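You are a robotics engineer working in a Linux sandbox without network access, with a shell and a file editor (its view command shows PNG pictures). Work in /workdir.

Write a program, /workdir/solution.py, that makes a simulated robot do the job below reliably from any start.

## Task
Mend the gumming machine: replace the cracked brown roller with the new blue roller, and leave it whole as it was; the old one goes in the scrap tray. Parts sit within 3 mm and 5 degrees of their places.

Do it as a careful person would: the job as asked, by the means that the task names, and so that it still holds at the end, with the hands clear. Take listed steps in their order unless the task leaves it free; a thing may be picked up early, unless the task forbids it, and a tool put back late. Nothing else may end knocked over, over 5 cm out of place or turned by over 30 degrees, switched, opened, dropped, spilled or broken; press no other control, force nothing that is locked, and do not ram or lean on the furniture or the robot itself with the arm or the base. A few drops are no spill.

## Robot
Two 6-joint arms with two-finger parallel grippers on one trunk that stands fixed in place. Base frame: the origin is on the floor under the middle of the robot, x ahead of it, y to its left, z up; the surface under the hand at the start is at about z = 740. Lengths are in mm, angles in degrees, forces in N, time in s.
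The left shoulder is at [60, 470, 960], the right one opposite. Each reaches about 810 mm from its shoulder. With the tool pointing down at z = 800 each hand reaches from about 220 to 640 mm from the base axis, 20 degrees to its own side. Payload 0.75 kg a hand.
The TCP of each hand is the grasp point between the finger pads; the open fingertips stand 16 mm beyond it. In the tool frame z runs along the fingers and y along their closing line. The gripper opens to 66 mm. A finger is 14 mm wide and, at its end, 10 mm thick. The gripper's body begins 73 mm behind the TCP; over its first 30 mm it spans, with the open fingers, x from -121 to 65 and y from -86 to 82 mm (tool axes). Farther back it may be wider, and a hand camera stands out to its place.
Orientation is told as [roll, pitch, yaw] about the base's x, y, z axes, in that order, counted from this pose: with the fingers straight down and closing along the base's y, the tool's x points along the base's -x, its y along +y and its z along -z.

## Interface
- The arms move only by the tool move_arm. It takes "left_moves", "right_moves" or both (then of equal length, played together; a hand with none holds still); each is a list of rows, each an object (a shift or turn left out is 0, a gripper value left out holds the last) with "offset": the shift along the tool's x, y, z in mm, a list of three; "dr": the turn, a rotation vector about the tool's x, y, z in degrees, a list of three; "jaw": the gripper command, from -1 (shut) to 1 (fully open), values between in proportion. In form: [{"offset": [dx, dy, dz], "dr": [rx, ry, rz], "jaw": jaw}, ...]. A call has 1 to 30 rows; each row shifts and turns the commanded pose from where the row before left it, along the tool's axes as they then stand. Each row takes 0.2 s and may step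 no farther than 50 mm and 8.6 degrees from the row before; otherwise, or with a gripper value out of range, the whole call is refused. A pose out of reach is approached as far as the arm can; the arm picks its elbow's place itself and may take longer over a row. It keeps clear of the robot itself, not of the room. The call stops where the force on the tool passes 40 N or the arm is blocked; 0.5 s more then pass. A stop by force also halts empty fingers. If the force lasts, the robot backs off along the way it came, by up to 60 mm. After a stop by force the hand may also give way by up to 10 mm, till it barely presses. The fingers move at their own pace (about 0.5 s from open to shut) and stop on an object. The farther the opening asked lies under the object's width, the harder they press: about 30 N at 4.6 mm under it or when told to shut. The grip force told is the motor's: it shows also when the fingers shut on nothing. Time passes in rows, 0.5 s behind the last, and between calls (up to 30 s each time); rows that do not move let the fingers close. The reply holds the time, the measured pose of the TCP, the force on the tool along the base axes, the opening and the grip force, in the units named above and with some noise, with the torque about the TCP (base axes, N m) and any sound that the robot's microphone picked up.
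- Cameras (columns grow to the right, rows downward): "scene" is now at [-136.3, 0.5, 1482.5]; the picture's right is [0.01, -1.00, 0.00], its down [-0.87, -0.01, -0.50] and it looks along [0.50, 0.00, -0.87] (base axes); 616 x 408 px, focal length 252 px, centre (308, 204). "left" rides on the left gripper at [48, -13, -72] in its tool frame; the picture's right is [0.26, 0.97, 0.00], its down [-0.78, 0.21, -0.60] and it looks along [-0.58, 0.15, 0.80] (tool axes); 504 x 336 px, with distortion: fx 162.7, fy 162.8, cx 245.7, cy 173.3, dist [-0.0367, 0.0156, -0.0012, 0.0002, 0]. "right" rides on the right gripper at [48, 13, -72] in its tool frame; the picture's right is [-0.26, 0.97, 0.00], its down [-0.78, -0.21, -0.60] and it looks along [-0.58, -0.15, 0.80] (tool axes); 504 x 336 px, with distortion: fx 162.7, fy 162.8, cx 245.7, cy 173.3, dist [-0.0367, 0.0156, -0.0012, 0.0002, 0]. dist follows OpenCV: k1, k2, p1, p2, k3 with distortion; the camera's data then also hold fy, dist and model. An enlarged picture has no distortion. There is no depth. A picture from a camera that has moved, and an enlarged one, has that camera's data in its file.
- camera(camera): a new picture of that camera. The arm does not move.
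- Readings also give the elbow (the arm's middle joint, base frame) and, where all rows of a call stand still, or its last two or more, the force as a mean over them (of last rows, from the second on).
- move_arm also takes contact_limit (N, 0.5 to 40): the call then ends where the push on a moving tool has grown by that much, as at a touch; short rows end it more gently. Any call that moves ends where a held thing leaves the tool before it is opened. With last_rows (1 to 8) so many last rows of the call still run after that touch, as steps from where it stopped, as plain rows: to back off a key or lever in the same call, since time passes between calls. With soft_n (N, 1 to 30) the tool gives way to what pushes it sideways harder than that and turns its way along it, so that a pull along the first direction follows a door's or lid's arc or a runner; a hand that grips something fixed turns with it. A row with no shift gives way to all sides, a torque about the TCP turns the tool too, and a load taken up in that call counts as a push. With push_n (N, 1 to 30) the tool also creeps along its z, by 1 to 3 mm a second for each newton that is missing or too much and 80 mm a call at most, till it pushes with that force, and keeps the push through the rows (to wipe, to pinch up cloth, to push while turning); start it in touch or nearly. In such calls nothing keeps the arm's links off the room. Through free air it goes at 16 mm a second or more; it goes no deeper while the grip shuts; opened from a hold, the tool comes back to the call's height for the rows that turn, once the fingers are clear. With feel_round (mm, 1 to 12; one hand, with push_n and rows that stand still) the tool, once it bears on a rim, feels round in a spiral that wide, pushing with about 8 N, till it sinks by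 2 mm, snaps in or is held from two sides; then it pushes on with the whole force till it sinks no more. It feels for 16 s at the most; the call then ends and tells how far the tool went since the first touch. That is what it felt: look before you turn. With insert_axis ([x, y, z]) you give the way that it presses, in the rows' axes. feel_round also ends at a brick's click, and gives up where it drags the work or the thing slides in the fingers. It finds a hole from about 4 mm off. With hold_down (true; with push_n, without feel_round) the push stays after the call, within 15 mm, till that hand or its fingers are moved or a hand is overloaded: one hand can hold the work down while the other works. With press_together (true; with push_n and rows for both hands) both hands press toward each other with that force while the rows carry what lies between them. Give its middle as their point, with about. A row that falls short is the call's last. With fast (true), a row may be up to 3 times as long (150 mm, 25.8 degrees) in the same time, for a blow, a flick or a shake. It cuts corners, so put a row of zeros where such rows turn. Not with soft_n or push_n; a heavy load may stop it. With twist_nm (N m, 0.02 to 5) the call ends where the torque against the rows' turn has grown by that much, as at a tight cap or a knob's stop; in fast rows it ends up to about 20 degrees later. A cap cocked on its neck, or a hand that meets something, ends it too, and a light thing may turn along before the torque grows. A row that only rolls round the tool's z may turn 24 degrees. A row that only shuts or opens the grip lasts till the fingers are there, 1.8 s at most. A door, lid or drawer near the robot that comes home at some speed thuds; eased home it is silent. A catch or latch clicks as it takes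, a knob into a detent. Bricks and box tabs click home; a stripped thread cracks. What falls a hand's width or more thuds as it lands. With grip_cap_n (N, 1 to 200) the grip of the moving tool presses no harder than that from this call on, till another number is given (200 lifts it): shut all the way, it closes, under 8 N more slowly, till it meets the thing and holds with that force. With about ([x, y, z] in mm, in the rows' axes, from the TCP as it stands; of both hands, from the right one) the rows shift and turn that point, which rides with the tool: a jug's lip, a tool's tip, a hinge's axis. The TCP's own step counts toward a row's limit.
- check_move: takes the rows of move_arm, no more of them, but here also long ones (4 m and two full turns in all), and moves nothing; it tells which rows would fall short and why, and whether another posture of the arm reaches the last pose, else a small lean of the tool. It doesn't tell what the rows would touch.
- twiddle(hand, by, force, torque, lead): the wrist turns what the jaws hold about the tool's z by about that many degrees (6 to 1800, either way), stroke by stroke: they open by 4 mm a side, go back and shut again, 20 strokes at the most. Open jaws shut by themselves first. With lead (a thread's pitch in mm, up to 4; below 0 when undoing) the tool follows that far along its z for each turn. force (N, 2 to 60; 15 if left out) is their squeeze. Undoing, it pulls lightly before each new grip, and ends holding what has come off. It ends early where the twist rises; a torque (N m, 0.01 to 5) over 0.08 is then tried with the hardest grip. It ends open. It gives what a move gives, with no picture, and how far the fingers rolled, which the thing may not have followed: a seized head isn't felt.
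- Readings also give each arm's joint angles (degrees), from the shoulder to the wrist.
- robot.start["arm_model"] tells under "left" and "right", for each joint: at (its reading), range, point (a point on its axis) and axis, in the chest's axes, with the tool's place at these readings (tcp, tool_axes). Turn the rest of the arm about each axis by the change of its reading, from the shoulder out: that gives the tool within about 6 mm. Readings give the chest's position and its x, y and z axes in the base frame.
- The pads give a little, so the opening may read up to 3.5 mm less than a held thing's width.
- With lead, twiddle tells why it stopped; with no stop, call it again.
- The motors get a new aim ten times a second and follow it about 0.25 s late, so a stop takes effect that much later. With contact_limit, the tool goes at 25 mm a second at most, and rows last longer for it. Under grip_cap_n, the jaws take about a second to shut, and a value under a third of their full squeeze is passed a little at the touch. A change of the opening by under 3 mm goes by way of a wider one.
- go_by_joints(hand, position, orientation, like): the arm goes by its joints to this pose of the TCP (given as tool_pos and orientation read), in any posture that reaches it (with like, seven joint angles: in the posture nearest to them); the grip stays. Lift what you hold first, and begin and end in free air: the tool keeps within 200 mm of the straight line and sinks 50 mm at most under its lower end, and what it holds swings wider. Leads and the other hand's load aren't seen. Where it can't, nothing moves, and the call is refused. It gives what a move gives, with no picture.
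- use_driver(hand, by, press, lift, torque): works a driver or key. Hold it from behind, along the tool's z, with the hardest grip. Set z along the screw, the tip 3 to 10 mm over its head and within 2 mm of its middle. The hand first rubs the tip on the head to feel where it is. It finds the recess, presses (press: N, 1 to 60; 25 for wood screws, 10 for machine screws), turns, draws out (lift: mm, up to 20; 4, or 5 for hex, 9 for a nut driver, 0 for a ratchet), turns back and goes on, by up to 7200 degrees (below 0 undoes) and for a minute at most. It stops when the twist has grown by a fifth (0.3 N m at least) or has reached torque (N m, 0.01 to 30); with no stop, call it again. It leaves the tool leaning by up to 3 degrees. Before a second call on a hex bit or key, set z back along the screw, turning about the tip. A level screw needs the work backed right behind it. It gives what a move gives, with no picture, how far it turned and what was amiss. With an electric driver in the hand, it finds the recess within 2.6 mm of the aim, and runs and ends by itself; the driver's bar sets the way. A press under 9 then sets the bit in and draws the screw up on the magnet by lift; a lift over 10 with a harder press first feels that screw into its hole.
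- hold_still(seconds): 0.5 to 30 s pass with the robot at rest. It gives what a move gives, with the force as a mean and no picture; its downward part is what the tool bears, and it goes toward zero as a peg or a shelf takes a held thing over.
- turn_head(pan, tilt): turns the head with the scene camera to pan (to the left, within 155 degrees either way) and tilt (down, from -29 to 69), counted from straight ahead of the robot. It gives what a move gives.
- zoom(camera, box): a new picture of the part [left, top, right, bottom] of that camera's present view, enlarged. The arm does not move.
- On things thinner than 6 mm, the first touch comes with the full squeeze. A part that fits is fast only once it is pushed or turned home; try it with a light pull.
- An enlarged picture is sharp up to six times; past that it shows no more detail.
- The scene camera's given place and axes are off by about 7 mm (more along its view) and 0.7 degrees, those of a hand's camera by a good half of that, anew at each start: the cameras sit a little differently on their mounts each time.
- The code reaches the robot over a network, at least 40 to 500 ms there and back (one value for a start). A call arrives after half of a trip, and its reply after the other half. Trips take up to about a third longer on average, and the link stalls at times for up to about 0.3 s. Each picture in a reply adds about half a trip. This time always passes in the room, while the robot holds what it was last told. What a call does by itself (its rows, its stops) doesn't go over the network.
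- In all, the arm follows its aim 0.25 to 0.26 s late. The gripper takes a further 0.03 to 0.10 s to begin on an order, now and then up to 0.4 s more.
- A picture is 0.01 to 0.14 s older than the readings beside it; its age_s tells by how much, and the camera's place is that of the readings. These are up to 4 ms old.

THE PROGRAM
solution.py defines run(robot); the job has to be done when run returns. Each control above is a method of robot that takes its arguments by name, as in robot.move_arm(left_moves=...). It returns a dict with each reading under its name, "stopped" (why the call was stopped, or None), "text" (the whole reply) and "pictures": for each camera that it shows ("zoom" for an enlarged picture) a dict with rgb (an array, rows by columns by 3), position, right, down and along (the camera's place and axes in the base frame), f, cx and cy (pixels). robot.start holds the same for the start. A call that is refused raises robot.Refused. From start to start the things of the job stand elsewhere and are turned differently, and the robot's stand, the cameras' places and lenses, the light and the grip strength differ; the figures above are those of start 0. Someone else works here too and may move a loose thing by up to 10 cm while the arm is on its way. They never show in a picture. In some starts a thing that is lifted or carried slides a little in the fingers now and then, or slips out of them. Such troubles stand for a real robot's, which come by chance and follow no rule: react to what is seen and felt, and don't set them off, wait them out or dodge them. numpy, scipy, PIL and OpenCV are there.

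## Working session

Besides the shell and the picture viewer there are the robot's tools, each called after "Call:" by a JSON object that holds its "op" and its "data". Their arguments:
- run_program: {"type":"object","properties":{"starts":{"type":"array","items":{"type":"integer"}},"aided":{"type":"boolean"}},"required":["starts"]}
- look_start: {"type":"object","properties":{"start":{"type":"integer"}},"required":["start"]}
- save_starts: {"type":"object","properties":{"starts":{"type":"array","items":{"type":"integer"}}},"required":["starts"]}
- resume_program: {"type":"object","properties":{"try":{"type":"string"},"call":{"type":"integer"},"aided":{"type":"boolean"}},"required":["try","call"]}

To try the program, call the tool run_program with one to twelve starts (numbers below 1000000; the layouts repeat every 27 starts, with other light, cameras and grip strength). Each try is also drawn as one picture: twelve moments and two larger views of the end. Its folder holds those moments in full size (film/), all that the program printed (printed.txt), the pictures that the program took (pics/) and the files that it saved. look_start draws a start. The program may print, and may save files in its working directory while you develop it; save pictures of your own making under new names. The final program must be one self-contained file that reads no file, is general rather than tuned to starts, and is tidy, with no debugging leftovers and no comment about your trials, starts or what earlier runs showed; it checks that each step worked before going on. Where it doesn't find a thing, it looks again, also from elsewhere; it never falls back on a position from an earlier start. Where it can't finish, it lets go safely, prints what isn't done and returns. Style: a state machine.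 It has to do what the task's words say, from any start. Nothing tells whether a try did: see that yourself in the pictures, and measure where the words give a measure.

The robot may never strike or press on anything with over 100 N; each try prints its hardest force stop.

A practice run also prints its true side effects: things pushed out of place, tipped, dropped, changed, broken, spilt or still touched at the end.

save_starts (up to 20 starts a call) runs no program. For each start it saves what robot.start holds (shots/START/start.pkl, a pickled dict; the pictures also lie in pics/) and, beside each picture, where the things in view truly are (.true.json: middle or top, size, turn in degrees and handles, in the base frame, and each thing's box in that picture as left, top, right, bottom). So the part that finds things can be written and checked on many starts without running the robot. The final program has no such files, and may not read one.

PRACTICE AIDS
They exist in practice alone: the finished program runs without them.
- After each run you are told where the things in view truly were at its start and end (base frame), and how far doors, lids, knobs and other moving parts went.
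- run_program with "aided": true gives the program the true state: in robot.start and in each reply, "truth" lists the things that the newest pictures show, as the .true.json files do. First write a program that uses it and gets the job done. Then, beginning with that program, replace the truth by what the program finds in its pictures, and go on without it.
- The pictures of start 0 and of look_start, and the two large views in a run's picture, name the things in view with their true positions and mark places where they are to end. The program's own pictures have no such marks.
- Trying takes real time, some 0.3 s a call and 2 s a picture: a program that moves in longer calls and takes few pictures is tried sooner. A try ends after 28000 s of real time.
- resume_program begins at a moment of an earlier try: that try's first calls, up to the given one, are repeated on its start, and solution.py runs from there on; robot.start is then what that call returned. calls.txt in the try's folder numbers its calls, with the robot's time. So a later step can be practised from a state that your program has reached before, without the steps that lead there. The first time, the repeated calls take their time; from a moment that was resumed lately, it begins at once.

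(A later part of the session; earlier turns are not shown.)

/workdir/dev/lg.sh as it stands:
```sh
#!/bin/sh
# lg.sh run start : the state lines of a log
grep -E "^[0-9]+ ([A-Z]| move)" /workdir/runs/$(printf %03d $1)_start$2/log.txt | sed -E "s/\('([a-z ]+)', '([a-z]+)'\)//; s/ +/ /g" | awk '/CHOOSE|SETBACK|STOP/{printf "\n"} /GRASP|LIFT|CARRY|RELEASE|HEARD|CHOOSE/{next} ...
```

```bash
cd /workdir/dev; cat p7_world.py
```

```text
# ---------------------------------------------------------------- what is where

BENCH = 740.0
CELL = 2.0
CELLS = grid(np.arange(140, 800, CELL), np.arange(-660, 620, CELL), [BENCH]).reshape(330, 640, 3)
WORK_AREA = grid((220, 740), (-560, 520), [BENCH])
FINGER_VIEW = np.array([(-120, 0, 0), (40, 0, 20), (0, 50, 0), (0, -50, 0)])

# How far a thing may be from where it is thought to be, along and about its own axes.
GUESS_SPREADS = {'furniture': (6, 6, 0, 0, 0, 4), 'roller': (7, 9, 5, 5, 0, 5), 'pipe': (6, 9, 1, 1, 0, 4), 'cap': (4, 4, 0, 0, 0, 15)}
LOOSE_SPREADS = {'furniture': (3, 3, 0, 0, 0, 1.5), 'roller': (3, 3, 3, 3, 0, 2), 'pipe': (3, 3, 0.5, 0.3, 0, 2), 'cap': (3, 3, 0.5, 0, 0, 6)}
HELD_SPREADS = {'roller': (0.3, 2, 1.5, 2.5, 0, 0.3), 'pipe': (0.3, 2, 1.5, 2.5, 1, 0.3), 'cap': (0.4, 1.5, 1.5, 3, 0.7, 0.7)}
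SEATED_SPREADS = {'roller': (0, 0, 3, 1, 0, 0), 'pipe': (0, 0.5, 3, 1, 0, 0), 'cap': (0.5, 1.5, 2.5, 2, 2, 2)}
STAYING_SPREADS = (2, 2, 0, 0, 0, 1.5)


def kind_of(name):
    return PARTS[name].kind if name in PARTS else 'furniture'


def cell_of(points):
    index = np.rint((points[..., :2] - CELLS[0, 0, :2]) / CELL).astype(int)
    return np.clip(index[..., 0], 0, CELLS.shape[0] - 1), np.clip(index[..., 1], 0, CELLS.shape[1] - 1)


def disc(radius):
    return cv2.getStructuringElement(cv2.MORPH_ELLIPSE, (2 * int(round(radius / CELL)) + 1,) * 2)


def along_sight(eye, point, height):
    """Where a camera's line of sight to a point has a height."""
    return eye[:3, 3] + (point - eye[:3, 3]) * (np.asarray(height)[..., None] - eye[2, 3]) / (point[..., 2:] - eye[2, 3])


def rod_pose(middle, axis):
    across = unit(np.cross(axis, Z))
    return pose(middle, np.c_[across, unit(axis), np.cross(across, unit(axis))])


def height_map(things):
    heights = np.zeros(CELLS.shape[:2], np.float32)
    for name, T in things:
        corners, eye = apply(T, SHAPES[name].corners), T[:3, 3] + Z * 1e6
        area = tuple(slice(a, b + 1) for a, b in zip(cell_of(corners.min(0)), cell_of(corners.max(0))))
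        reach = SHAPES[name].hits(apply(inv(T), eye), (CELLS[area].reshape(-1, 3) - eye) @ T[:3, :3])[0]
        heights[area] = np.maximum(heights[area], ((1 - reach) * (eye[2] - BENCH)).reshape(heights[area].shape))
    return heights


class World:
    """Keeps the poses of the things and brings them up to date from pictures."""

    def __init__(self, robot, hands):
        self.robot, self.hands, self.poses = robot, hands, {}
        self.lens, self.scene_error, self.colour = None, np.eye(4), {}
        self.bench = self.clutter = self.fixtures = self.intact = None

    def turn_head(self, pan, tilt):
        self.robot.turn_head(pan=pan, tilt=tilt)
        self.lens = View(self.robot.camera(camera='scene')['pictures']['scene'], 'scene', 1)

    def camera(self, name):
        if name == 'scene':
            return self.lens.told @ self.scene_error
        return self.hands[name].tool @ self.hands[name].mount

    def corners(self, name):
        return apply(self.poses[name], SHAPES[name].corners)

    def seat(self, name):
        return self.poses['machine'] @ PARTS[name].seat

    def goal(self, name):
        return self.poses['tray'] @ pose(Z * (4 + PARTS[name].foot)) if name == 'brown roller' else self.seat(name)

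    def holder(self):
        return next((hand for hand in self.hands.values() if hand.held), None)

    def bodies(self, poses, tools):
        """The shapes and poses of everything known, the grippers included, and the poses of the cameras."""
        shapes, frames = {name: SHAPES[name] for name in poses}, dict(poses, scene=self.camera('scene'))
        for side, tool in tools.items():
            hand = self.hands[side]
            frames[side] = tool @ hand.mount
            for name, shape, shift in ((' +', FINGERS[1], 0.5), (' -', FINGERS[-1], -0.5), (' body', BODIES[side], 0)):
                shapes[side + name], frames[side + name] = shape, tool @ pose(Y * shift * hand.opening)
        return shapes, frames

    def now(self):
        """The tools' poses; what they hold goes with them."""
        tools = {side: hand.tool for side, hand in self.hands.items()}
        for side, hand in self.hands.items():
            if hand.held:
                self.poses[hand.held] = tools[side] @ hand.grip
        return tools

    def bench_colour(self, camera, picture):
        """The bench's colour in a picture, from the spots where nothing known covers it."""
        view, eye = View(picture, camera, 1), self.camera(camera)
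        pixels = np.stack(np.meshgrid(*[np.linspace(4, n - 5, 30) for n in view.size]), -1).reshape(-1, 2)
        rays = np.c_[(pixels - view.centre) / view.f, np.ones(len(pixels))] @ eye[:3, :3].T
        spots = eye[:3, 3] + rays * ((BENCH - eye[2, 3]) / np.minimum(rays[:, 2:], -1e-3))
        colours = sample(view.rgb, pixels)
        middle = self.poses['machine'][:3, 3] if 'machine' in self.poses else WORK_AREA.mean(0)
        bare = (np.abs(spots[:, 0] - middle[0]) < 150) & (np.abs(spots[:, 1] - middle[1] - 50) < 400)
        shapes, frames = self.bodies(self.poses, self.now())
        for name, shape in shapes.items():
            T = inv(frames[name])
            bare &= shape.hits(apply(T, eye[:3, 3]), rays @ T[:3, :3].T)[0] == np.inf
        known = self.colour.get(camera)
        if known is not None:
            red, yellow, light = tones(colours / known)
            bare &= (np.hypot(red, yellow) < 0.3) & (light > -0.7)
        if bare.sum() < 12:
            return self.colour.get(camera, self.colour.get('scene', np.median(colours, 0)))
        colours = colours[bare]
        self.colour[camera] = np.median(colours[colours.mean(1) >= np.percentile(colours.mean(1), 35)], 0)
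        return self.colour[camera]

    def snap(self, camera, points, margin=1.25):
        """A picture enlarged on some points."""
        lens = self.lens if camera == 'scene' else self.hands[camera].lens
        pixels = np.clip(lens.pixels(apply(inv(self.camera(camera)), points)), 0, lens.size)
        half = lens.size / 2 * np.clip(np.max(np.ptp(pixels, axis=0) * margin / lens.size), 1 / 6, 0.8)
        middle = np.clip((pixels.min(0) + pixels.max(0)) / 2, half, lens.size - half)
        reply = self.robot.zoom(camera=camera, box=[float(v) for v in (*(middle - half), *(middle + half))])
        picture = reply['pictures']['zoom']
        if camera != 'scene':
            self.hands[camera].pictured(picture)
        return View(picture, camera, self.bench_colour(camera, picture))

    def fit(self, views, loose, hand=None, fixed=(), rough=True, slack=1.5, seed=0):
        """Fits the poses of loose things (each with its spreads), and the hand's, to the views."""
        tools = self.now()
        root = np.linalg.cholesky(hand.doubt() * slack ** 2 + np.diag([0.6] * 3 + [0.2] * 3) ** 2) if hand else None
        loose = {name: np.take(spread, (0, 2, 1, 3, 5, 4) if abs(self.poses[name][2, 1]) > 0.8 else range(6))
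                 for name, spread in loose.items()}
        free = {name: np.flatnonzero(spread) for name, spread in loose.items()}
        spread = np.concatenate([np.ones(6 if hand else 0), *[loose[name][free[name]] for name in loose]])

        def place(x):
            poses, moved = dict(self.poses), dict(tools)
            if hand:
                moved[hand.side], x = bridged(tools[hand.side], root @ x[:6]), x[6:]
                if hand.held:
                    poses[hand.held] = moved[hand.side] @ hand.grip
            for name, index in free.items():
                change = np.zeros(6)
                change[index], x = x[:len(index)], x[len(index):]
                poses[name] = poses[name] @ step(change)
            return self.bodies(poses, moved)[1]

        fit = Fit(views, self.bodies(self.poses, tools)[0], [*loose, *fixed], place, spread, rough, seed)
        if hand:
            fit.tool = fit.frames[hand.side + ' body']
            fit.scatter = root @ np.linalg.inv(fit.information)[:6, :6] @ root.T
        return fit

    def find_mount(self, hand):
        """Measures from the fingertips in its picture where a hand's camera sits. Tells whether they showed."""
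        view = self.snap(hand.side, apply(hand.tool, grid((-14, 14), (-45, 45), (-10, 20))))
        tips = {str(side): finger_tip(side) for side in BOTH}
        frames = {str(side): pose(Y * side * hand.opening / 2) for side in BOTH}
        fit = Fit([view], tips, list(tips), lambda x: {hand.side: step(x) @ hand.told_mount, **frames}, [4, 4, 4, 0.2, 0.2, 0.2])
        if fit.score > 0.4:
            hand.mount = fit.frames[hand.side]
        return fit.score > 0.4

    def look(self, hand, loose=(), from_afar=False):
        """Measures where the hand truly is, and where the loose things named lie or how they sit in the hand.
        Returns how well the pictures bear out each thing that should show in them."""
        views = [self.snap(hand.side, apply(hand.tool, FINGER_VIEW))]
        if from_afar:
            views.append(self.snap('scene', np.vstack([self.corners('machine'), self.corners(hand.held)]), 1.1))
        spreads = {name: np.array((HELD_SPREADS if name == hand.held else LOOSE_SPREADS)[kind_of(name)]) for name in loose}
        fixed = [n for n in self.poses if n not in loose and n != hand.held and (n in ('machine', 'rest') or self.in_machine(n))]
        fits = []
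        for seed, slack in enumerate((1, 1.8, 1, 3)):
            fits.append(self.fit(views, {n: s * slack for n, s in spreads.items()}, hand, fixed, True, 1.5 * slack, seed))
            fit = max(fits, key=lambda f: f.score + sum(f.support[n] for n in loose))
            if fit.score > 0.5 and all(fit.support[n] > 0.5 for n in loose):
                break
        support = {n: fit.support[n] for n in fit.fitted if fit.count[n] > 5}
        if fit.score > 0.35:
            hand.note(hand.read, fit.tool, fit.scatter)
            for name in loose:
                if support.get(name, 0) > 0.3:
                    self.poses[name] = fit.frames[name]
                    if name == hand.held:
                        hand.grip = inv(fit.tool) @ fit.frames[name]
        self.now()
        return support

    def guesses(self, name, view, height, count=3):
        """The likeliest few poses of a thing that lies level with its origin so high over the bench."""
        to_camera = inv(self.camera(view.camera))
        spots, yaws = CELLS[35:290:3, 50:590:3].reshape(-1, 3) + Z * height, np.arange(-90, 90, 7.5)
        spots = spots[view.inside(view.pixels(apply(to_camera, spots)))]
        scores = np.zeros((len(spots), len(yaws)))
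        for material, weight, shown, beside in marks(name):
            chance = cv2.GaussianBlur(likeness(material, view.rgb).astype(np.float32), (0, 0), 1.5)
            for i, yaw in enumerate(yaws):
                offsets = np.vstack([shown, beside]) @ (to_camera[:3, :3] @ turn(Z * yaw)).T
                pixels = view.pixels(apply(to_camera, spots)[:, None] + offsets)
                values = sample(chance, pixels)
                scores[:, i] += weight * (values[:, :len(shown)].mean(1) - values[:, len(shown):].mean(1))
        for other, T in self.poses.items():
            if other != name and other in PARTS and name in PARTS and PARTS[other].kind == PARTS[name].kind:
                scores[np.linalg.norm(view.pixels(apply(to_camera, spots)) - view.pixels(apply(to_camera, T[:3, 3])), axis=1)
                       < 18 * view.f[0] / apply(to_camera, T[:3, 3])[2]] = 0
        if self.fixtures is not None and name in PARTS:
            scores[self.fixtures[cell_of(along_sight(self.camera(view.camera), spots, BENCH))] > 0] = 0
        found = []
        while len(found) < count and scores.size and scores.max() > 0.15:
            spot, yaw = np.unravel_index(np.argmax(scores), scores.shape)
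            found.append(flat(*spots[spot], yaws[yaw]))
            scores[np.linalg.norm(spots - spots[spot], axis=1) < 45] = 0
        return found

    def find_machine(self):
        """Finds the machine with its parts in it. It stands level on the bench, which shows the scene camera's error."""
        names = ['machine', *(name for name in PARTS if name != 'blue roller')]
        seats = {name: PARTS[name].seat if name in PARTS else np.eye(4) for name in names}
        for guess in self.guesses('machine', self.snap('scene', WORK_AREA, 1), 0):
            view, eye = self.snap('scene', apply(guess, SHAPES['machine'].corners)), self.camera('scene')
            for seed in range(3):
                fit = Fit([view], {name: SHAPES[name] for name in names}, names,
                          lambda x: dict({name: guess @ step(x) @ seats[name] for name in names}, scene=eye),
                          [12, 8, 12, 0.8, 0.8, 4], True, seed)
                if fit.score > 0.55:
                    seen = fit.frames['machine']
                    level = flat(*along_sight(eye, seen[:3, 3], BENCH), yaw_of(seen))
                    self.scene_error = inv(self.lens.told) @ level @ inv(seen) @ eye
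                    self.poses.update({name: level @ seats[name] for name in names})
                    self.intact = view, self.camera('scene')
                    return True
        return False

    def confirm(self, name, guesses, view, spreads, least=0.5):
        """Fits one thing to a view, starting from each of some guesses. Of the results that the picture bears out,
        it keeps the one that explains the most."""
        before, fits = self.poses.get(name), []
        for seed, guess in itertools.product(range(2), guesses):
            if not fits or len(guesses) > 1:
                self.poses[name] = guess
                fit = self.fit([view], {name: spreads}, seed=seed)
                fits += [fit] * int(fit.support[name] > least)
        self.poses[name] = max(fits, key=lambda f: f.count[name] * (f.support[name] - 0.3)).frames[name] if fits else before
        if self.poses[name] is None:
            del self.poses[name]
        return bool(fits)

    def stayed(self, name, wide):
        """Whether a loose thing still shows where it was, or else is hidden."""
        fit = self.fit([wide], {name: STAYING_SPREADS}, rough=False)
        return fit.support[name] > 0.25 or fit.count[name] < 0.2 * SHAPES[name].length.sum() / 25

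    def relocate(self, name, wide, handled):
        """Brings a loose thing's pose up to date: it is sought where it was, and then all over a wide view.
        One that was just handled gets a close look in any case."""
        if name in self.poses:
            last = [self.poses[name]]
            if not handled and self.confirm(name, last, wide, STAYING_SPREADS, 0.45):
                return True
            close = self.snap(wide.camera, self.corners(name), 1.4)
            if any(self.confirm(name, last, close, np.multiply(STAYING_SPREADS, slack)) for slack in (1, 3)):
                return True
            del self.poses[name]
        return self.find(name, wide)

    def stances(self, name, guess, eye):
        """The poses in which a part may rest that shows where the guess would."""
        foot, seat, kind = PARTS[name].foot, self.seat(name), kind_of(name)
        line = along_sight(eye, guess[:3, 3], BENCH + foot + np.arange(0, 140, 2.0))
        resting = np.abs(line[:, 2] - BENCH - foot - height_map(self.poses.items())[cell_of(line)]) < 1.1
        spots = line[resting & ~np.roll(resting, 1)]
        if kind == 'cap':
            poses = [pose(spot, guess[:3, :3] @ turn(X * quarter)) for spot in spots for quarter in (0, 90, 180, 270)]
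        else:
            poses = [guess, *(pose(spot, guess[:3, :3]) for spot in spots if spot[2] > guess[2, 3] + 10)]
        return poses + [seat] * int(np.linalg.norm(line - seat[:3, 3], axis=1).min() < 25)

    def find(self, name, wide):
        """Looks for a thing all over a wide view, and at the likely places closely."""
        kind, eye = kind_of(name), self.camera(wide.camera)
        for guess in self.guesses(name, wide, {'furniture': 0, 'roller': 22, 'pipe': 9, 'cap': 12}[kind]):
            close = self.snap(wide.camera, apply(guess, SHAPES[name].corners), 1.4)
            if self.confirm(name, self.stances(name, guess, eye) if name in PARTS else [guess], close, GUESS_SPREADS[kind]):
                if kind in ('roller', 'pipe') and not self.in_machine(name):
                    self.confirm(name, [self.borne(name, eye)], close, (2, 2, 0.5, 0.5, 0, 1))
                return True
        return False

    def end_play(self, name, view):
        """Measures, if its ends show, how far along its axis a seated roller lies from where the intact machine had its own."""
        seat, shifts = self.seat(name), np.arange(-5, 5.1, 0.25)

        def ends(view, eye, shifts):
            down = unit(np.cross(seat[:3, 3] - eye[:3, 3], seat[:3, 1]))
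            along = np.outer(BOTH, np.arange(81, 93.6, 0.5)) + np.reshape(shifts, (-1, 1, 1))
            points = seat[:3, 3] + along[..., None, None] * seat[:3, 1] - np.arange(9)[:, None] * down * np.sign(down[2])
            light = sample(np.log(view.rgb.mean(2) + 0.2), view.pixels(apply(inv(eye), points)))
            return unit(np.diff(light, axis=2).reshape(len(along), 2, -1))
        match = np.sum(ends(*self.intact, [0]) * ends(view, self.camera('scene'), shifts), 2).mean(1)
        if match.max() > 0.35:
            self.poses[name] = shifted(self.poses[name], Y * (seat[1, 3] + shifts[np.argmax(match)] - self.poses[name][1, 3]))

    def inspect(self, name, view):
        """Measures whether a part that was just put into the machine is down in its seat. Tells whether it shows at all."""
        down = self.fit([view], {name: (0.3, 1, 0.5, 0, 0, 0)}, rough=False)
        free = self.fit([view], {name: SEATED_SPREADS[kind_of(name)]})
        if free.frames[name][2, 3] > self.poses[name][2, 3] + 1 and free.support[name] > max(down.support[name] + 0.1, 0.4):
            self.poses[name] = free.frames[name]
        return max(down.support[name], free.support[name]) > 0.3

    def borne(self, name, eye):
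        """One picture leaves a rod's ends free along the lines of sight. This gives the pose in which both halves bear
        on what lies under them."""
        heights = height_map(thing for thing in self.poses.items() if thing[0] != name)
        ends = [along_sight(eye, apply(self.poses[name], Y * 112 * end), BENCH + np.arange(6, 150, 1.5)) for end in BOTH]
        first, second = np.reshape(np.broadcast_arrays(ends[0][:, None], ends[1]), (2, -1, 3))
        stretch = np.abs(np.linalg.norm(first - second, axis=1) - 224)
        near = stretch < max(6, stretch.min() + 1)
        middle, axis, stretch = (first + second)[near] / 2, unit(first - second)[near], stretch[near]
        ys, share = np.linspace(-112, 112, 58), np.array([-0.8, -0.45, 0, 0.45, 0.8])
        radius = np.where(np.abs(ys) < 90, PARTS[name].foot, 8.5)[:, None, None]
        belly = (middle[:, None, None] + axis[:, None, None] * ys[:, None, None] + radius
                 * (unit(np.cross(axis, Z))[:, None, None] * share[:, None] - Z * np.sqrt(1 - share[:, None] ** 2)))
        gaps = (belly[..., 2] - BENCH - heights[cell_of(belly)]).reshape(len(middle), 2, -1).min(2)
        best = np.argmin(np.abs(gaps).sum(1) + 0.7 * stretch + 3 * np.abs(axis[:, 2]))
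        return rod_pose(middle[best], axis[best])

    def map_bench(self, wide):
        """Maps the bench's top, and what stands on it that is none of the things known."""
        smooth = cv2.GaussianBlur(wide.rgb, (0, 0), 1.0)
        red, yellow, light = tones(smooth)
        slope = np.linalg.norm(np.gradient(np.log(smooth + 0.03), axis=(0, 1)), axis=0).max(2)
        plain = (np.hypot(red, yellow) < 0.16) & (light > -0.6) & (light < 0.3) & (slope < 0.03)
        to_camera = inv(self.camera('scene'))
        covered = np.zeros(plain.shape, np.uint8)
        for name, T in self.poses.items():
            for solid in SHAPES[name].solids:
                pixels = wide.pixels(apply(to_camera @ T, solid.corners))
                cv2.fillConvexPoly(covered, cv2.convexHull(np.rint(pixels).astype(np.int32)), 1)
        pixels = wide.pixels(apply(to_camera, CELLS))
        plain, covered = [((sample(m.astype(np.float32), pixels) > 0.5) & wide.inside(pixels)).astype(np.uint8) for m in (plain, covered)]
        labels = ndimage.label(cv2.morphologyEx(plain & ~covered, cv2.MORPH_OPEN, disc(4)))[0]
        by_machine = labels[cell_of(apply(self.poses['machine'], grid((-80, -70, 0, 160), np.arange(-170, 171, 10), [0])))]
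        bare = np.isin(labels, by_machine[by_machine > 0]).astype(np.uint8)
        if not bare.any():
            raise Setback("the bench doesn't show")
        bench = cv2.fillConvexPoly(np.zeros_like(bare), cv2.convexHull(cv2.findNonZero(bare)), 1)
        self.bench = bench if self.bench is None else self.bench | bench
        strange = cv2.morphologyEx(1 - (bare | plain & self.bench | cv2.dilate(covered, disc(12))), cv2.MORPH_OPEN, disc(7))
        behind = CELLS[..., 0] > self.poses['machine'][0, 3] + 70
        tall = cv2.morphologyEx((1 - (bare | cv2.dilate(covered, disc(12)))) * behind, cv2.MORPH_OPEN, np.ones((80, 25), np.uint8))
        self.clutter = np.maximum(30.0 * (strange & (self.bench | behind)), 270.0 * tall).astype(np.float32)
        if self.fixtures is None:
            self.fixtures = cv2.dilate(strange, disc(10))

    def avoid(self, place):
        """Keeps a place free of parts till the bench is mapped anew."""
        self.clutter[np.linalg.norm(CELLS[..., :2] - place[:2, 3], axis=2) < 25] = 30

    def in_machine(self, name):
        """Whether a part lies in or on the machine."""
        if name not in self.poses:
            return False
        x, y, z = apply(inv(self.poses['machine']), self.poses[name][:3, 3])
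        return abs(x) < 45 and abs(y) < 125 and z > 28

    def loose(self):
        """The things that are neither in the machine nor in a hand."""
        return [name for name in ('tray', 'rest', *PARTS)
                if not self.in_machine(name) and all(hand.held != name for hand in self.hands.values())]

    def lies_on(self, T, name):
        """Whether a place is over the tray or the rest."""
        return name in self.poses and bool(np.all(np.abs(apply(inv(self.poses[name]), T[:3, 3])[:2]) < SHAPES[name].corners.max(0)[:2]))

    def covers(self, other, name):
        """Whether one part has to be out of the machine before another can get to its goal."""
        if other not in PARTS or other == name or not self.in_machine(other) or name == 'brown roller' and not self.in_machine(name):
            return False
        return other == 'brown roller' or PARTS[other].seat[2, 3] > PARTS[name].seat[2, 3]

    def done(self, name):
        """Whether a part lies where the job wants it."""
        if name not in self.poses or 'tray' not in self.poses or self.holder() and self.holder().held == name:
            return False
        if name == 'brown roller':
            return bool(np.all(np.abs(apply(inv(self.poses['tray']) @ self.poses[name], [Y * 115, Y * -115])) < (62, 142, 32)))
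        T = inv(self.seat(name)) @ self.poses[name]
        straight = np.abs(T[1, 1]) if kind_of(name) == 'roller' else min(abs(T[0, 0]), abs(T[1, 1]), T[2, 2])
        return np.linalg.norm(T[:3, 3]) < 2.6 and straight > np.cos(np.radians(4))

    def next_part(self):
        return next((name for name in PARTS if not self.done(name)), None)
```

```bash
cd /workdir/dev; cat p9_job.py; cat devlog.py guards.py ed.py
```

```text
# ---------------------------------------------------------------- the job

MOST_MOVES, MOST_SETBACKS = 50, 20


class Job:
    """A state machine: each state is a method that does one step, checks it and returns the next state."""

    def __init__(self, robot):
        self.robot = robot
        self.hands = {side: Hand(robot, side) for side in ('left', 'right')}
        self.world = World(robot, self.hands)
        self.move, self.booked, self.regrip = None, {}, False
        self.put_in, self.doubted, self.unchecked = set(), set(), None
        self.moves = self.setbacks = self.tries = 0

    def run(self):
        state = self.prepare
        while state:
            try:
                state = state()
            except (Setback, self.robot.Refused) as trouble:
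                print(f'{state.__name__}: {trouble}')
                self.setbacks += 1
                state = None if state == self.give_up else self.recover if self.setbacks < MOST_SETBACKS else self.give_up

    # ------------------------------------------------------------ helpers

    def travel(self, hand, goal, pace=35, opening=None):
        """Goes up, and then across to a pose or to over it."""
        above = cruising(hand.tool)
        hand.go(above, *hand.swing(above, cruising(goal)), pace=pace, opening=opening)

    def withdraw(self, hand):
        """Takes a hand out of the scene camera's way. A loaded one stays over the bench."""
        home = pose((240, -hand.sign * 470, 1060), POINTING_DOWN)
        if hand.held:
            yaws = np.arange(-180, 180, 15)
            spot = apply(self.world.poses['machine'], (-120, -hand.sign * 280, CRUISE - BENCH))
            homes = np.array([pose(spot, turn(Z * yaw) @ hand.tool[:3, :3]) for yaw in yaws])
            home = homes[np.argmin(hand.strain(homes) + 0.005 * np.abs(yaws))]
        if np.linalg.norm(hand.tool[:3, 3] - home[:3, 3]) > 40:
            self.travel(hand, home, 28 if hand.held else 45)

    def check_hold(self, hand, name):
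        if not hand.fits(name):
            raise Setback(f"the {name} isn't between the fingers")

    def above_place(self, height):
        return shifted(self.move.place @ inv(self.move.hand.grip), Z * height)

    def seating(self):
        return bool(np.linalg.norm(self.move.place[:3, 3] - self.world.seat(self.move.name)[:3, 3]) < 1)

    def entry_height(self):
        """How far over its seat a part hangs just clear of the posts."""
        part = PARTS[self.move.name]
        return POST_TOP + 3 + {'roller': 8, 'pipe': 9, 'cap': 12}[part.kind] - part.seat[2, 3]

    def look_at_load(self, *others):
        self.check_hold(self.move.hand, self.move.name)
        return self.world.look(self.move.hand, (self.move.name, *others), self.seating())

    def disturbed(self):
        """Whether one of the loose things seems to have been moved. Each may raise that doubt once in a move."""
        world = self.world
        wide = world.snap('scene', WORK_AREA, 1)
        moved = {name for name in world.loose() if name in world.poses and name not in (*self.doubted, self.move.name)
                 and not (name == 'brown roller' and world.done(name)) and not world.stayed(name, wide)}
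        self.doubted |= moved
        return bool(moved)

    def missing(self):
        return [name for name in ('tray', *PARTS) if name not in self.world.poses]

    # ------------------------------------------------------------ states that find things

    def prepare(self):
        for hand in self.hands.values():
            self.withdraw(hand)
        for pan, tilt in ((0, 50), (-12, 44), (12, 56)):
            self.world.turn_head(pan, tilt)
            if 'machine' in self.world.poses or self.world.find_machine():
                return self.calibrate
        print("The gumming machine isn't to be seen.")
        return self.give_up

    def calibrate(self):
        """Each hand's camera looks at its own fingers, for its place on the hand, and at the machine, for the arm's errors."""
        world = self.world
        for hand in self.hands.values():
            for aside, height in ((190, 250), (150, 230), (230, 220)):
                if not hand.calibrated:
                    goal = world.poses['machine'] @ pose((-40, -hand.sign * aside, height), turn(Z * 90 * hand.sign) @ POINTING_DOWN)
                    self.travel(hand, hand.within_reach(goal, 570), opening=66)
                    hand.calibrated = world.find_mount(hand) and world.look(hand).get('machine', 0) > 0.45
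            self.withdraw(hand)
            if not hand.calibrated:
                raise Setback(f"the {hand.side} camera doesn't make out its fingers and the machine")
        return self.survey

    def survey(self):
        """With the hands out of the way: are the things where they were left? If not, where?"""
        world = self.world
        for hand in self.hands.values():
            self.withdraw(hand)
        seated = [name for name in PARTS if name in self.put_in and world.in_machine(name)]
        if seated and not world.holder():
            close = world.snap('scene', world.corners('machine'))
            for name in seated:
                if name == self.unchecked and not world.inspect(name, close):
                    del world.poses[name]
                elif kind_of(name) == 'roller':
                    world.end_play(name, close)
        wide = world.snap('scene', WORK_AREA, 1)
        for name in world.loose():
            scrapped = name == 'brown roller' and name != self.unchecked and world.done(name)
            if not scrapped and not (world.holder() and name in world.poses and world.stayed(name, wide)):
                world.relocate(name, wide, name == self.unchecked)
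        self.unchecked = None
        if not world.holder():
            world.map_bench(wide)
        return self.search if self.missing() else self.choose

    def search(self):
        """Looks for what is missing from other places, with the hands' cameras."""
        world = self.world
        for ahead, aside in ((-60, 130), (-60, 300), (60, 200), (-170, 200)):
            for hand in self.hands.values():
                goal = world.poses['machine'] @ pose((ahead, -hand.sign * aside, 240), turn(Z * 60 * hand.sign) @ POINTING_DOWN)
                if self.missing() and not hand.held:
                    self.travel(hand, hand.within_reach(goal, 570))
                    wide = world.snap(hand.side, CELLS[::30, ::30].reshape(-1, 3))
                    for name in self.missing():
                        world.find(name, wide)
                    self.withdraw(hand)
        if self.missing():
            raise Setback('not found: ' + ', '.join(self.missing()))
        return self.choose

    # ------------------------------------------------------------ states that move a part

    def choose(self):
        """The next part that isn't where it belongs goes there, once those that lie over it are laid aside."""
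        world = self.world
        task, holder = world.next_part(), world.holder()
        if task is None:
            print('The machine is whole again with the blue roller in it, and the brown one is in the scrap tray.')
            return None
        self.moves += 1
        if self.moves > MOST_MOVES:
            return self.give_up
        over = [other for other in PARTS if world.covers(other, task)]
        name = holder.held if holder else max(over, key=lambda other: round(world.poses[other][2, 3] / 10), default=task)
        self.move = plan(world, name, name == task and not over and not self.regrip, self.booked)
        if self.move is None:
            raise Setback(f'no way is free to go on with the {name}')
        return self.carry if holder else self.reach

    def reach(self):
        """Brings the open hand over the part, looking on the way."""
        name, hand, world = self.move.name, self.move.hand, self.world
        hold, planned = self.move.taken @ self.move.grip, world.poses[name]
        for other in self.hands.values():
            if other is not hand:
                self.withdraw(other)
        self.travel(hand, backed_off(planned @ hold, 70), opening=looking_width(name))
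        if hand.tool[2, 3] > (planned @ hold)[2, 3] + 100:
            world.look(hand)
        seated = np.linalg.norm(planned[:3, 3] - world.seat(name)[:3, 3]) < 4
        for distance in (70, 30, 28):
            hand.go_exactly(backed_off(world.poses[name] @ hold, distance), 3, 2)
            before = inv(hand.tool) @ world.poses[name]
            if world.look(hand, () if seated else (name,)).get(name, 0) < 0.3:
                del world.poses[name]
                raise Setback(f"the {name} isn't where it was")
            if np.linalg.norm(gap(planned, world.poses[name]) * LEVER) > 8:
                return self.choose
            if distance < 50 and np.linalg.norm(unstep(inv(before) @ inv(hand.tool) @ world.poses[name]) * LEVER) < 2.5:
                break
        return self.survey if not seated and self.disturbed() else self.grasp

    def grasp(self):
        name, hand = self.move.name, self.move.hand
        tool = self.world.poses[name] @ self.move.taken @ self.move.grip
        hand.send([hand.aim], open_width(name))
        hand.go(backed_off(tool, 5), pace=10)
        hand.settle(hand.as_read(backed_off(tool, 5)), 1.5, 3)
        hand.creep(tool, 3, 5)
        hand.send([hand.aim] * 2, 0)
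        self.check_hold(hand, name)
        found, planned = inv(hand.tool) @ self.world.poses[name], inv(self.move.grip)
        hand.load(name, pose(found[:3, 3] * (1, 0, 1) + planned[:3, 3] * Y, planned[:3, :3]))
        return self.lift

    def lift(self):
        name, hand, world = self.move.name, self.move.hand, self.world
        world.now()
        height = 12
        if world.in_machine(name):
            height = max(world.seat(name)[2, 3] + self.entry_height() - world.poses[name][2, 3], 0) + 3
        if not hand.draw_up(shifted(hand.tool, Z * height)):
            raise Setback(f"the {name} doesn't come free")
        hand.go(cruising(shifted(hand.tool, Z * 10)), pace=20)
        self.check_hold(hand, name)
        return self.carry

    def carry(self):
        """Brings the part over its place, and looks how it sits in the hand and whether the place is as it was."""
        name, hand, world = self.move.name, self.move.hand, self.world
        above, grip = self.above_place(self.entry_height() + 25 if self.seating() else 55), hand.grip
        self.travel(hand, above, 28)
        hand.go(above, pace=28)
        under = {other: world.poses[other] for other in ('tray', 'rest') if world.lies_on(self.move.place, other)}
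        support = self.look_at_load(*under)
        for other, before in under.items():
            if support.get(other, 0) < 0.3 and other not in self.doubted:
                self.doubted.add(other)
                return self.survey
            self.move = self.move._replace(place=world.poses[other] @ inv(before) @ self.move.place)
        if np.linalg.norm(gap(grip, hand.grip) * LEVER) > 12 or not self.seating() and self.disturbed():
            return self.survey
        self.tries = 0
        return self.align if self.seating() else self.lay

    def lay(self):
        """Sets the part down by feel. A place where it meets something too early counts as taken."""
        name, hand = self.move.name, self.move.hand
        hand.go(self.above_place(20), pace=12)
        hand.settle(hand.as_read(self.above_place(20)), 2, 3)
        if hand.creep(self.above_place(6), 4) and hand.creep(self.above_place(-15), PARTS[name].weight + 1.5, 3):
            raise Setback(f'nothing bears the {name}')
        if hand.tool[2, 3] > self.above_place(8)[2, 3]:
            self.world.avoid(self.move.place)
            raise Setback(f'something is in the way of the {name}')
        return self.release

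    def align(self):
        """Hangs the part just over the slots."""
        name, hand = self.move.name, self.move.hand
        ends = np.outer(BOTH, Y) * (10 if kind_of(name) == 'cap' else 105)
        allowed = {'roller': (2.2, 1.2, 3), 'pipe': (1.1, 1, 2.5), 'cap': (1, 1.4, 2.5)}[kind_of(name)]
        for _ in range(5):
            hand.go_exactly(self.above_place(self.entry_height()), 0.9, 6)
            self.look_at_load()
            misses = apply(inv(shifted(self.move.place, Z * self.entry_height())) @ self.world.poses[name], ends) - ends
            if np.all(np.abs(misses) < allowed):
                break
        return self.insert

    def insert(self):
        """Lowers a rod till it bears, or presses a cap till it clicks. What catches on the way is lifted for another try."""
        name, hand = self.move.name, self.move.hand
        part, entry = PARTS[name], self.entry_height()
        hand.heard.clear()
        if part.kind == 'cap':
            aside = Y * (0, 1.5, -1.5)[self.tries % 3]
            if hand.creep(shifted(self.above_place(entry - 6.5), aside), 2.5, 3):
                hand.creep(shifted(self.above_place(-12), aside), 14, 3, 'snap')
            home = hand.has_heard('snap')
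        else:
            home = hand.creep(self.above_place(entry - 8), part.weight + 2.5, 3) and hand.creep(self.above_place(7), part.weight + 6)
            if home:
                hand.settle(hand.as_read(self.above_place(7)), 0.9, 4)
                home = not hand.creep(self.above_place(-8), part.weight + 3, 3)
        self.check_hold(hand, name)
        if home or not hand.draw_up(self.above_place(entry + 3)):
            return self.release
        self.tries += 1
        if self.tries > 2:
            self.regrip = True
            raise Setback(f"the {name} doesn't go in")
        self.look_at_load()
        return self.align

    def release(self):
        name, hand, world = self.move.name, self.move.hand, self.world
        world.now()
        free = (0, kind_of(name) != 'cap', 0, 0, 0, 0) if self.seating() else (1, 1, 0, 0, 0, 1)
        left = bridged(self.move.place, gap(self.move.place, world.poses[name]) * free)
        hand.let_go()
        world.poses[name] = rod_pose(left[:3, 3], left[:3, 1]) if kind_of(name) == 'roller' else left
        self.put_in = self.put_in | {name} if self.seating() else self.put_in - {name}
        self.doubted, self.regrip, self.unchecked = set(), False, name
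        hand.go(backed_off(hand.tool, 35), pace=10)
        return self.survey

    # ------------------------------------------------------------ states after a setback

    def recover(self):
        """Gets the hands free and up, and forgets the place of a part that has left the fingers."""
        for hand in self.hands.values():
            hand.relax()
            if hand.held and not hand.fits(hand.held):
                del self.world.poses[hand.held]
                hand.load(None, None)
            if hand.held and not hand.draw_up(cruising(hand.tool)):
                self.world.now()
                hand.let_go()
            if not hand.held and self.move and hand is self.move.hand:
                hand.relax(open_width(self.move.name))
                hand.go(backed_off(hand.tool, 35), pace=10)
        return self.survey if all(hand.calibrated for hand in self.hands.values()) else self.prepare

    def give_up(self):
        """Sets down what is held, and takes the hands away."""
        print('Not done: ' + ', '.join(f'the {name}' for name in PARTS if not self.world.done(name)))
        hand = self.world.holder()
        if hand:
            self.move = plan(self.world, hand.held, False, {})
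            if self.move:
                self.travel(hand, self.above_place(55), 28)
                hand.go(self.above_place(30), pace=20)
            hand.creep(shifted(hand.tool, Z * (BENCH - hand.tool[2, 3])), PARTS[hand.held].weight + 2, 4)
            hand.let_go()
            hand.go(backed_off(hand.tool, 35), pace=10)
        for hand in self.hands.values():
            self.withdraw(hand)
        return None


def run(robot):
    Job(robot).run()


import pickle, time, traceback, os
np.set_printoptions(precision=1, suppress=True, linewidth=220)
_L = open('log.txt', 'w'); _S = dict(n=0, truth={}, draws=0, t=0, log=[], views=[])
def note(*a): print(_S['n'], *a, file=_L, flush=True)
_print = print
class Logged:
    def __init__(s, robot): s.r, s.start, s.Refused = robot, robot.start, robot.Refused
    def __getattr__(s, name):
        def call(**kw):
            r = getattr(s.r, name)(**kw); _S['n'] += 1
            _S['pics'] = _S.get('pics', 0) + (name in ('zoom', 'camera'))
            _S['log'].append((name, kw, {k: v for k, v in r.items() if k not in ('pictures', 'text')}))
            if r.get('truth'): _S['truth'] = r['truth']
            if r.get('stopped'): note('STOP', r['stopped'])
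            if r.get('heard'): note('HEARD', r['heard'])
            return r
        return call
def save_fit(fit, tag):
    n = 0; ids = []
    for v in fit.views:
        im = np.clip(v.rgb * [200, 185, 165], 0, 255).astype(np.uint8).copy()
        for e in getattr(fit, 'sets', []):
            if e.view is v:
                for i, (p, r) in enumerate(zip(e.pixel, e.run)):
                    good = fit.quality[n + i] > .12 and abs(fit.miss[n + i]) < 1.5
                    c = (0, 255, 0) if good else (0, 120, 255) if e.hidden[i] else (255, 0, 255)
                    a, b = (p - .25 * r) * 16, (p + .25 * r) * 16
                    cv2.line(im, tuple(a.astype(int)), tuple(b.astype(int)), c, 1, cv2.LINE_AA, 4)
                n += len(e.pixel)
        cv2.putText(im, tag, (4, 16), 0, .5, (255, 255, 0), 1)
        cv2.imwrite('fit%03d.jpg' % _S['draws'], im[..., ::-1]); ids.append(_S['draws']); _S['draws'] += 1
    return ids
TRUE = {'blue roller': 'new blue roller', 'brown roller': 'cracked brown roller', 'steel roller': 'steel roller', 'pipe': 'gum pipe', 'left cap': 'keeper cap', 'right cap': 'keeper cap', 'tray': 'scrap tray', 'rest': 'roller rest'}
def vs_truth(name, T, M):
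    ts = [t for t in _S['truth'] if t['name'] == TRUE.get(name)]
    if not ts or 'M' not in _S: return ''
    p = apply(inv(M), T[:3, 3]) + _S['M']
    t = min(ts, key=lambda t: np.linalg.norm(t['centre'] - p))
    if name == 'tray': return 'err%s' % np.r_[(p - t['centre'])[:2], wrap(yaw_of(T) - yaw_of(M) - t['yaw'], 180)]
    return 'err%s' % np.r_[p - t['centre'], wrap(yaw_of(T) - yaw_of(M) - 90 - t['yaw'], 180)]
_fit_init = Fit.__init__
def _init(self, *a, **k):
    t = time.process_time(); _fit_init(self, *a, **k)
    ids = save_fit(self, '%d %s %s' % (_S['n'], _S.get('state'), self.fitted[0]))
    n = self.fitted[0]
    note('  fit', ids, n, 'sc %.2f' % self.score, ' '.join('%s%.2f/%d' % (k[:3], v, self.count[k]) for k, v in self.support.items() if self.count[k] > 3), 'x', self.x,
         vs_truth(n, self.frames[n], self.frames['machine']) if 'machine' in self.frames else '', '%.1fs' % (time.process_time() - t))
Fit.__init__ = _init
import copy
_look = World.look
def look(self, hand, loose=(), from_afar=False):
    _S.setdefault('looks', []).append(dict(n=_S['n'], pic=_S['pics'], state=_S.get('state'), side=hand.side, loose=tuple(loose), afar=from_afar, poses=dict(self.poses),
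        scene_error=self.scene_error, colour=dict(self.colour), hands={s: copy.deepcopy({k: v for k, v in vars(h).items() if k in
        'read opening mount told_mount held grip loads faults sightings'.split()}) for s, h in self.hands.items()}))
    return _look(self, hand, loose, from_afar)
World.look = look
_nudge = Drive.nudge
def nudge(self, goal, share=0.7, gain=0.2):
    _nudge(self, goal, share, gain); J = _S['job']; M = inv(J.world.poses['machine'])
    T = M @ (self.tool @ self.grip if self.held else self.tool)
    note('   ', 'creep' if gain == 0 else 'nudge', T[:3, 3], 'miss', gap(goal, self.read), 'F', self.force, 'lift %.1f' % self.lift, 'op', self.opening)
Drive.nudge = nudge
def _wrap(name):
    f = getattr(Job, name)
    def g(self):
        _S['state'] = name; m = self.move
        note(name.upper(), (m.name, m.hand.side) if m and name not in ('survey', 'choose') else ''); t = time.process_time()
        try: r = f(self)
        except Setback as e: note('SETBACK', e); raise
        W = self.world; M = inv(W.poses['machine']) if 'machine' in W.poses else None
        if name == 'choose' and r and self.move:
            m = self.move; d = lambda T: np.r_[(M @ T)[:3, 3], yaw_of(T), np.degrees(np.arcsin((M @ T)[:2, 2]))]
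            note(' move', m.name, m.hand.side, 'cost %.1f' % m.cost, 'take', d(W.poses[m.name] @ m.taken @ m.grip), 'put', d(m.place @ m.grip), '%.1fs' % (time.process_time() - t))
        if name == 'survey':
            for n, T in W.poses.items():
                if n != 'machine': note('  pose', n, (M @ T)[:3, 3], '%.1f' % yaw_of(T), vs_truth(n, T, W.poses['machine']))
            _S.setdefault('maps', []).append((dict(W.poses), W.bench.copy(), W.clutter.astype(np.uint16)))
        if name in _S.get('stop', ()): return None
        return r
    g.__name__ = name; setattr(Job, name, g)
for _n in [n for n in 'prepare calibrate survey search choose reach grasp lift carry lay align insert release recover give_up'.split() if hasattr(Job, n)]: _wrap(_n)
def run(robot):
    for t in robot.start.get('truth', []):
        if t['name'] == 'steel roller': _S['M'] = np.array(t['centre']) - [0, 0, 79]
    J = _S['job'] = Job(Logged(robot))
    try: J.run()
    except Exception: note(traceback.format_exc()); print(traceback.format_exc()[-600:])
    finally:
        pickle.dump(dict(log=_S['log'], looks=_S.get('looks'), maps=_S.get('maps', [])[:1], faults={s: h.faults for s, h in J.hands.items()}), open('log.pkl', 'wb'))
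        print('calls', _S['n'], 'cpu %.0f' % time.process_time())
MOST_MOVES, MOST_SETBACKS = 20, 4
def sub(f, a, b):
    s = open(f).read(); assert s.count(a) == 1, (f, s.count(a), a); open(f, 'w').write(s.replace(a, b))
def between(f, a, b, new):
    s = open(f).read(); assert s.count(a) == 1, (f, a); i = s.index(a); j = s.index(b, i) if b else len(s); open(f, 'w').write(s[:i] + new + s[j:])
```

```bash
cd /workdir/dev; for s in 9 15 16 18; do echo "== $s"; ./lg.sh 19 $s; echo; done; cat fs.py
```

```text
== 9
0 PREPARE | 6 CALIBRATE | 14 SURVEY | 
18 move left cap left cost 1.2 take [ 0. 103.1 152.2 -90.3 -0. -8. ] put [-100. 163.1 30.2 -90. 0. -8. ] 10.0s| 18 REACH | 38 LAY | 49 SURVEY | 
52 move right cap right cost 1.5 take [ 0. -103.1 152.2 89.7 0. 8. ] put [ -0. -343.1 30.2 90. -0. 8. ] 13.2s| 52 REACH | 73 LAY | 86 SURVEY | 
89 move pipe right cost 5.9 take [ 0. 1.9 123.2 89.7 0. 8. ] put [-140. -223.1 19.2 90. -0. 8. ] 10.5s| 89 REACH | 112 LAY | 122 SURVEY | 
125 move steel roller right cost 10.2 take [ 0. 1.9 84.7 89.7 0. 8. ] put [-110.3 1.8 20.7 100. -1.4 7.9] 6.7s| 125 REACH | 156 LAY | 173 SURVEY | 
176 move brown roller right cost 1.5 take [ 0. 1.9 51.7 89.7 0. 8. ] put [ 67. -246.4 27.7 -17.4 7.6 -2.4] 0.2s| 176 REACH | 217 LAY | 231 SURVEY | 
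234 move blue roller left cost 11.5 take [-14.9 249.2 32.7 -18.9 15.8 -5.3] put [ -2.6 -12.7 51.8 -90.3 23. -16. ] 0.2s| 234 REACH | 
257 STOP stopped in row 8 (left hand): the held thing left the tool; the commanded pose is now the measured one| 
257 SETBACK stopped in row 8 (left hand): the held thing left the tool; the commanded pose is now the measured one| 257 RECOVER | 261 SURVEY | 
264 move blue roller left cost 11.0 take [-12.2 249.6 33.3 -19.5 12. -16.5] put [ -2.6 -12.7 51.8 -90.3 23. -16. ] 0.1s| 264 REACH | 301 ALIGN | 308 INSERT | 342 SURVEY | 
345 move steel roller right cost 2.3 take [-115.7 0.1 20.7 100.4 -1.5 7.9] put [ 0. 1.9 84.7 89.7 0. 8. ] 0.2s| 345 REACH | 366 ALIGN | 375 INSERT | 404 SURVEY | 
407 move pipe right cost 3.3 take [-139.9 -223.4 19.2 90. -0. 8. ] put [ 0. 1.9 123.2 89.7 0. 8. ] 0.2s| 407 REACH | 428 ALIGN | 437 INSERT | 456 SURVEY | 
459 move left cap left cost 0.3 take [-97.6 165.6 30.2 -89.7 0.1 -8. ] put [ 0. 103.1 152.2 -90.3 -0. -8. ] 0.1s| 459 REACH | 
465 SETBACK the left cap isn't where it was| 465 RECOVER | 469 SURVEY | 

473 SETBACK no way is free to go on with the left cap| 473 RECOVER | 475 SURVEY | 

477 SETBACK no way is free to go on with the left cap| 477 GIVE_UP | 

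== 15
0 PREPARE | 6 CALIBRATE | 14 SURVEY | 
18 move left cap right cost 3.7 take [ 0. 106.9 152.2 89.5 -0. 8. ] put [-140.9 181.6 30.2 120. -4.1 6.9] 5.8s| 18 REACH | 42 LAY | 53 SURVEY | 
56 move right cap right cost 4.7 take [ 0. -110.1 151.1 -90.5 0. 16. ] put [-145.6 -332.5 29.1 -30. -13.9 7.8] 6.6s| 56 REACH | 76 LAY | 88 SURVEY | 
91 move pipe right cost 7.3 take [ 0. -9. 122.2 89.5 0. 0. ] put [-123. -38.5 18.2 70. 0. 0. ] 6.6s| 91 REACH | 116 LAY | 128 SURVEY | 
131 move steel roller right cost 46.4 take [ 0. 22.6 85.4 89.5 -0. 37. ] put [-146.3 337.3 21.4 80. 5.7 36.4] 5.0s| 131 REACH | 161 LAY | 178 SURVEY | 
181 move brown roller right cost 2.5 take [ 0. 1.9 51.7 89.5 -0. 8. ] put [ -16.2 -223. 27.7 176.1 -8. 0.5] 0.2s| 181 REACH | 220 LAY | 235 SURVEY | 
239 move blue roller right cost 6.3 take [-105.9 117.3 24.3 61.6 7.4 14.1] put [-0. 0.7 52.3 89.5 0. 16. ] 0.2s| 239 REACH | 264 ALIGN | 273 INSERT | 305 SURVEY | 

308 SETBACK no way is free to go on with the steel roller| 308 RECOVER | 310 SURVEY | 

312 SETBACK no way is free to go on with the steel roller| 312 RECOVER | 314 SURVEY | 

316 SETBACK no way is free to go on with the steel roller| 316 RECOVER | 318 SURVEY | 

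320 SETBACK no way is free to go on with the steel roller| 320 GIVE_UP | 

== 16
0 PREPARE | 6 CALIBRATE | 
16 SETBACK the left camera doesn't make out its fingers and the machine| 16 RECOVER | 18 PREPARE | 20 CALIBRATE | 
30 SETBACK the left camera doesn't make out its fingers and the machine| 30 RECOVER | 32 PREPARE | 34 CALIBRATE | 
44 SETBACK the left camera doesn't make out its fingers and the machine| 44 RECOVER | 46 PREPARE | 48 CALIBRATE | 
58 SETBACK the left camera doesn't make out its fingers and the machine| 58 GIVE_UP | 

== 18
0 PREPARE | 6 CALIBRATE | 14 SURVEY | 
18 move left cap left cost 1.8 take [ 0. 103.1 152.2 -90.3 -0. -8. ] put [-140.9 148.4 30.2 -120. -4. -6.9] 10.7s| 18 REACH | 39 LAY | 50 SURVEY | 
53 move right cap right cost 1.4 take [ 0. -103.1 152.2 89.7 0. 8. ] put [ 10. -328.1 30.2 90. -0. 8. ] 12.6s| 53 REACH | 76 LAY | 88 SURVEY | 
91 move pipe left cost 7.3 take [ 0. 0.4 124.1 -90.3 -0. -23. ] put [ -49.7 360.1 20.1 -160. -21.5 -7.8] 9.4s| 91 REACH | 
112 STOP stopped in row 12 (left hand): the held thing left the tool; the commanded pose is now the measured one| 
112 SETBACK stopped in row 12 (left hand): the held thing left the tool; the commanded pose is now the measured one| 112 RECOVER | 116 SURVEY | 

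122 SETBACK no way is free to go on with the pipe| 122 RECOVER | 124 SURVEY | 

125 SETBACK no way is free to go on with the pipe| 125 RECOVER | 127 SURVEY | 

128 SETBACK no way is free to go on with the pipe| 128 GIVE_UP | 

import sys,glob,cv2,numpy as np
from util import tile
run,start,cols,scale=int(sys.argv[1]),sys.argv[2],int(sys.argv[3]),float(sys.argv[4])
d=f'/workdir/runs/{run:03d}_start{start}'; ims=[]
for a in sys.argv[5:]:
    if a[0]=='p': fs=glob.glob(f'{d}/pics/{int(a[1:]):03d}_*.png')
    elif '-' in a: fs=[f'{d}/fit{i:03d}.jpg' for i in range(int(a.split('-')[0]),int(a.split('-')[1])+1)]
    else: fs=[f'{d}/fit{int(a):03d}.jpg']
    for f in fs:
        im=cv2.imread(f)
        if im is None: continue
        im=cv2.resize(im[...,::-1],(int(504*scale),int(334*scale)),interpolation=cv2.INTER_AREA if scale<1 else cv2.INTER_CUBIC)
        cv2.putText(im,f.split('/')[-1][:6],(4,im.shape[0]-5),0,.45,(0,255,255),1); ims.append(im)
tile(ims,cols)
```

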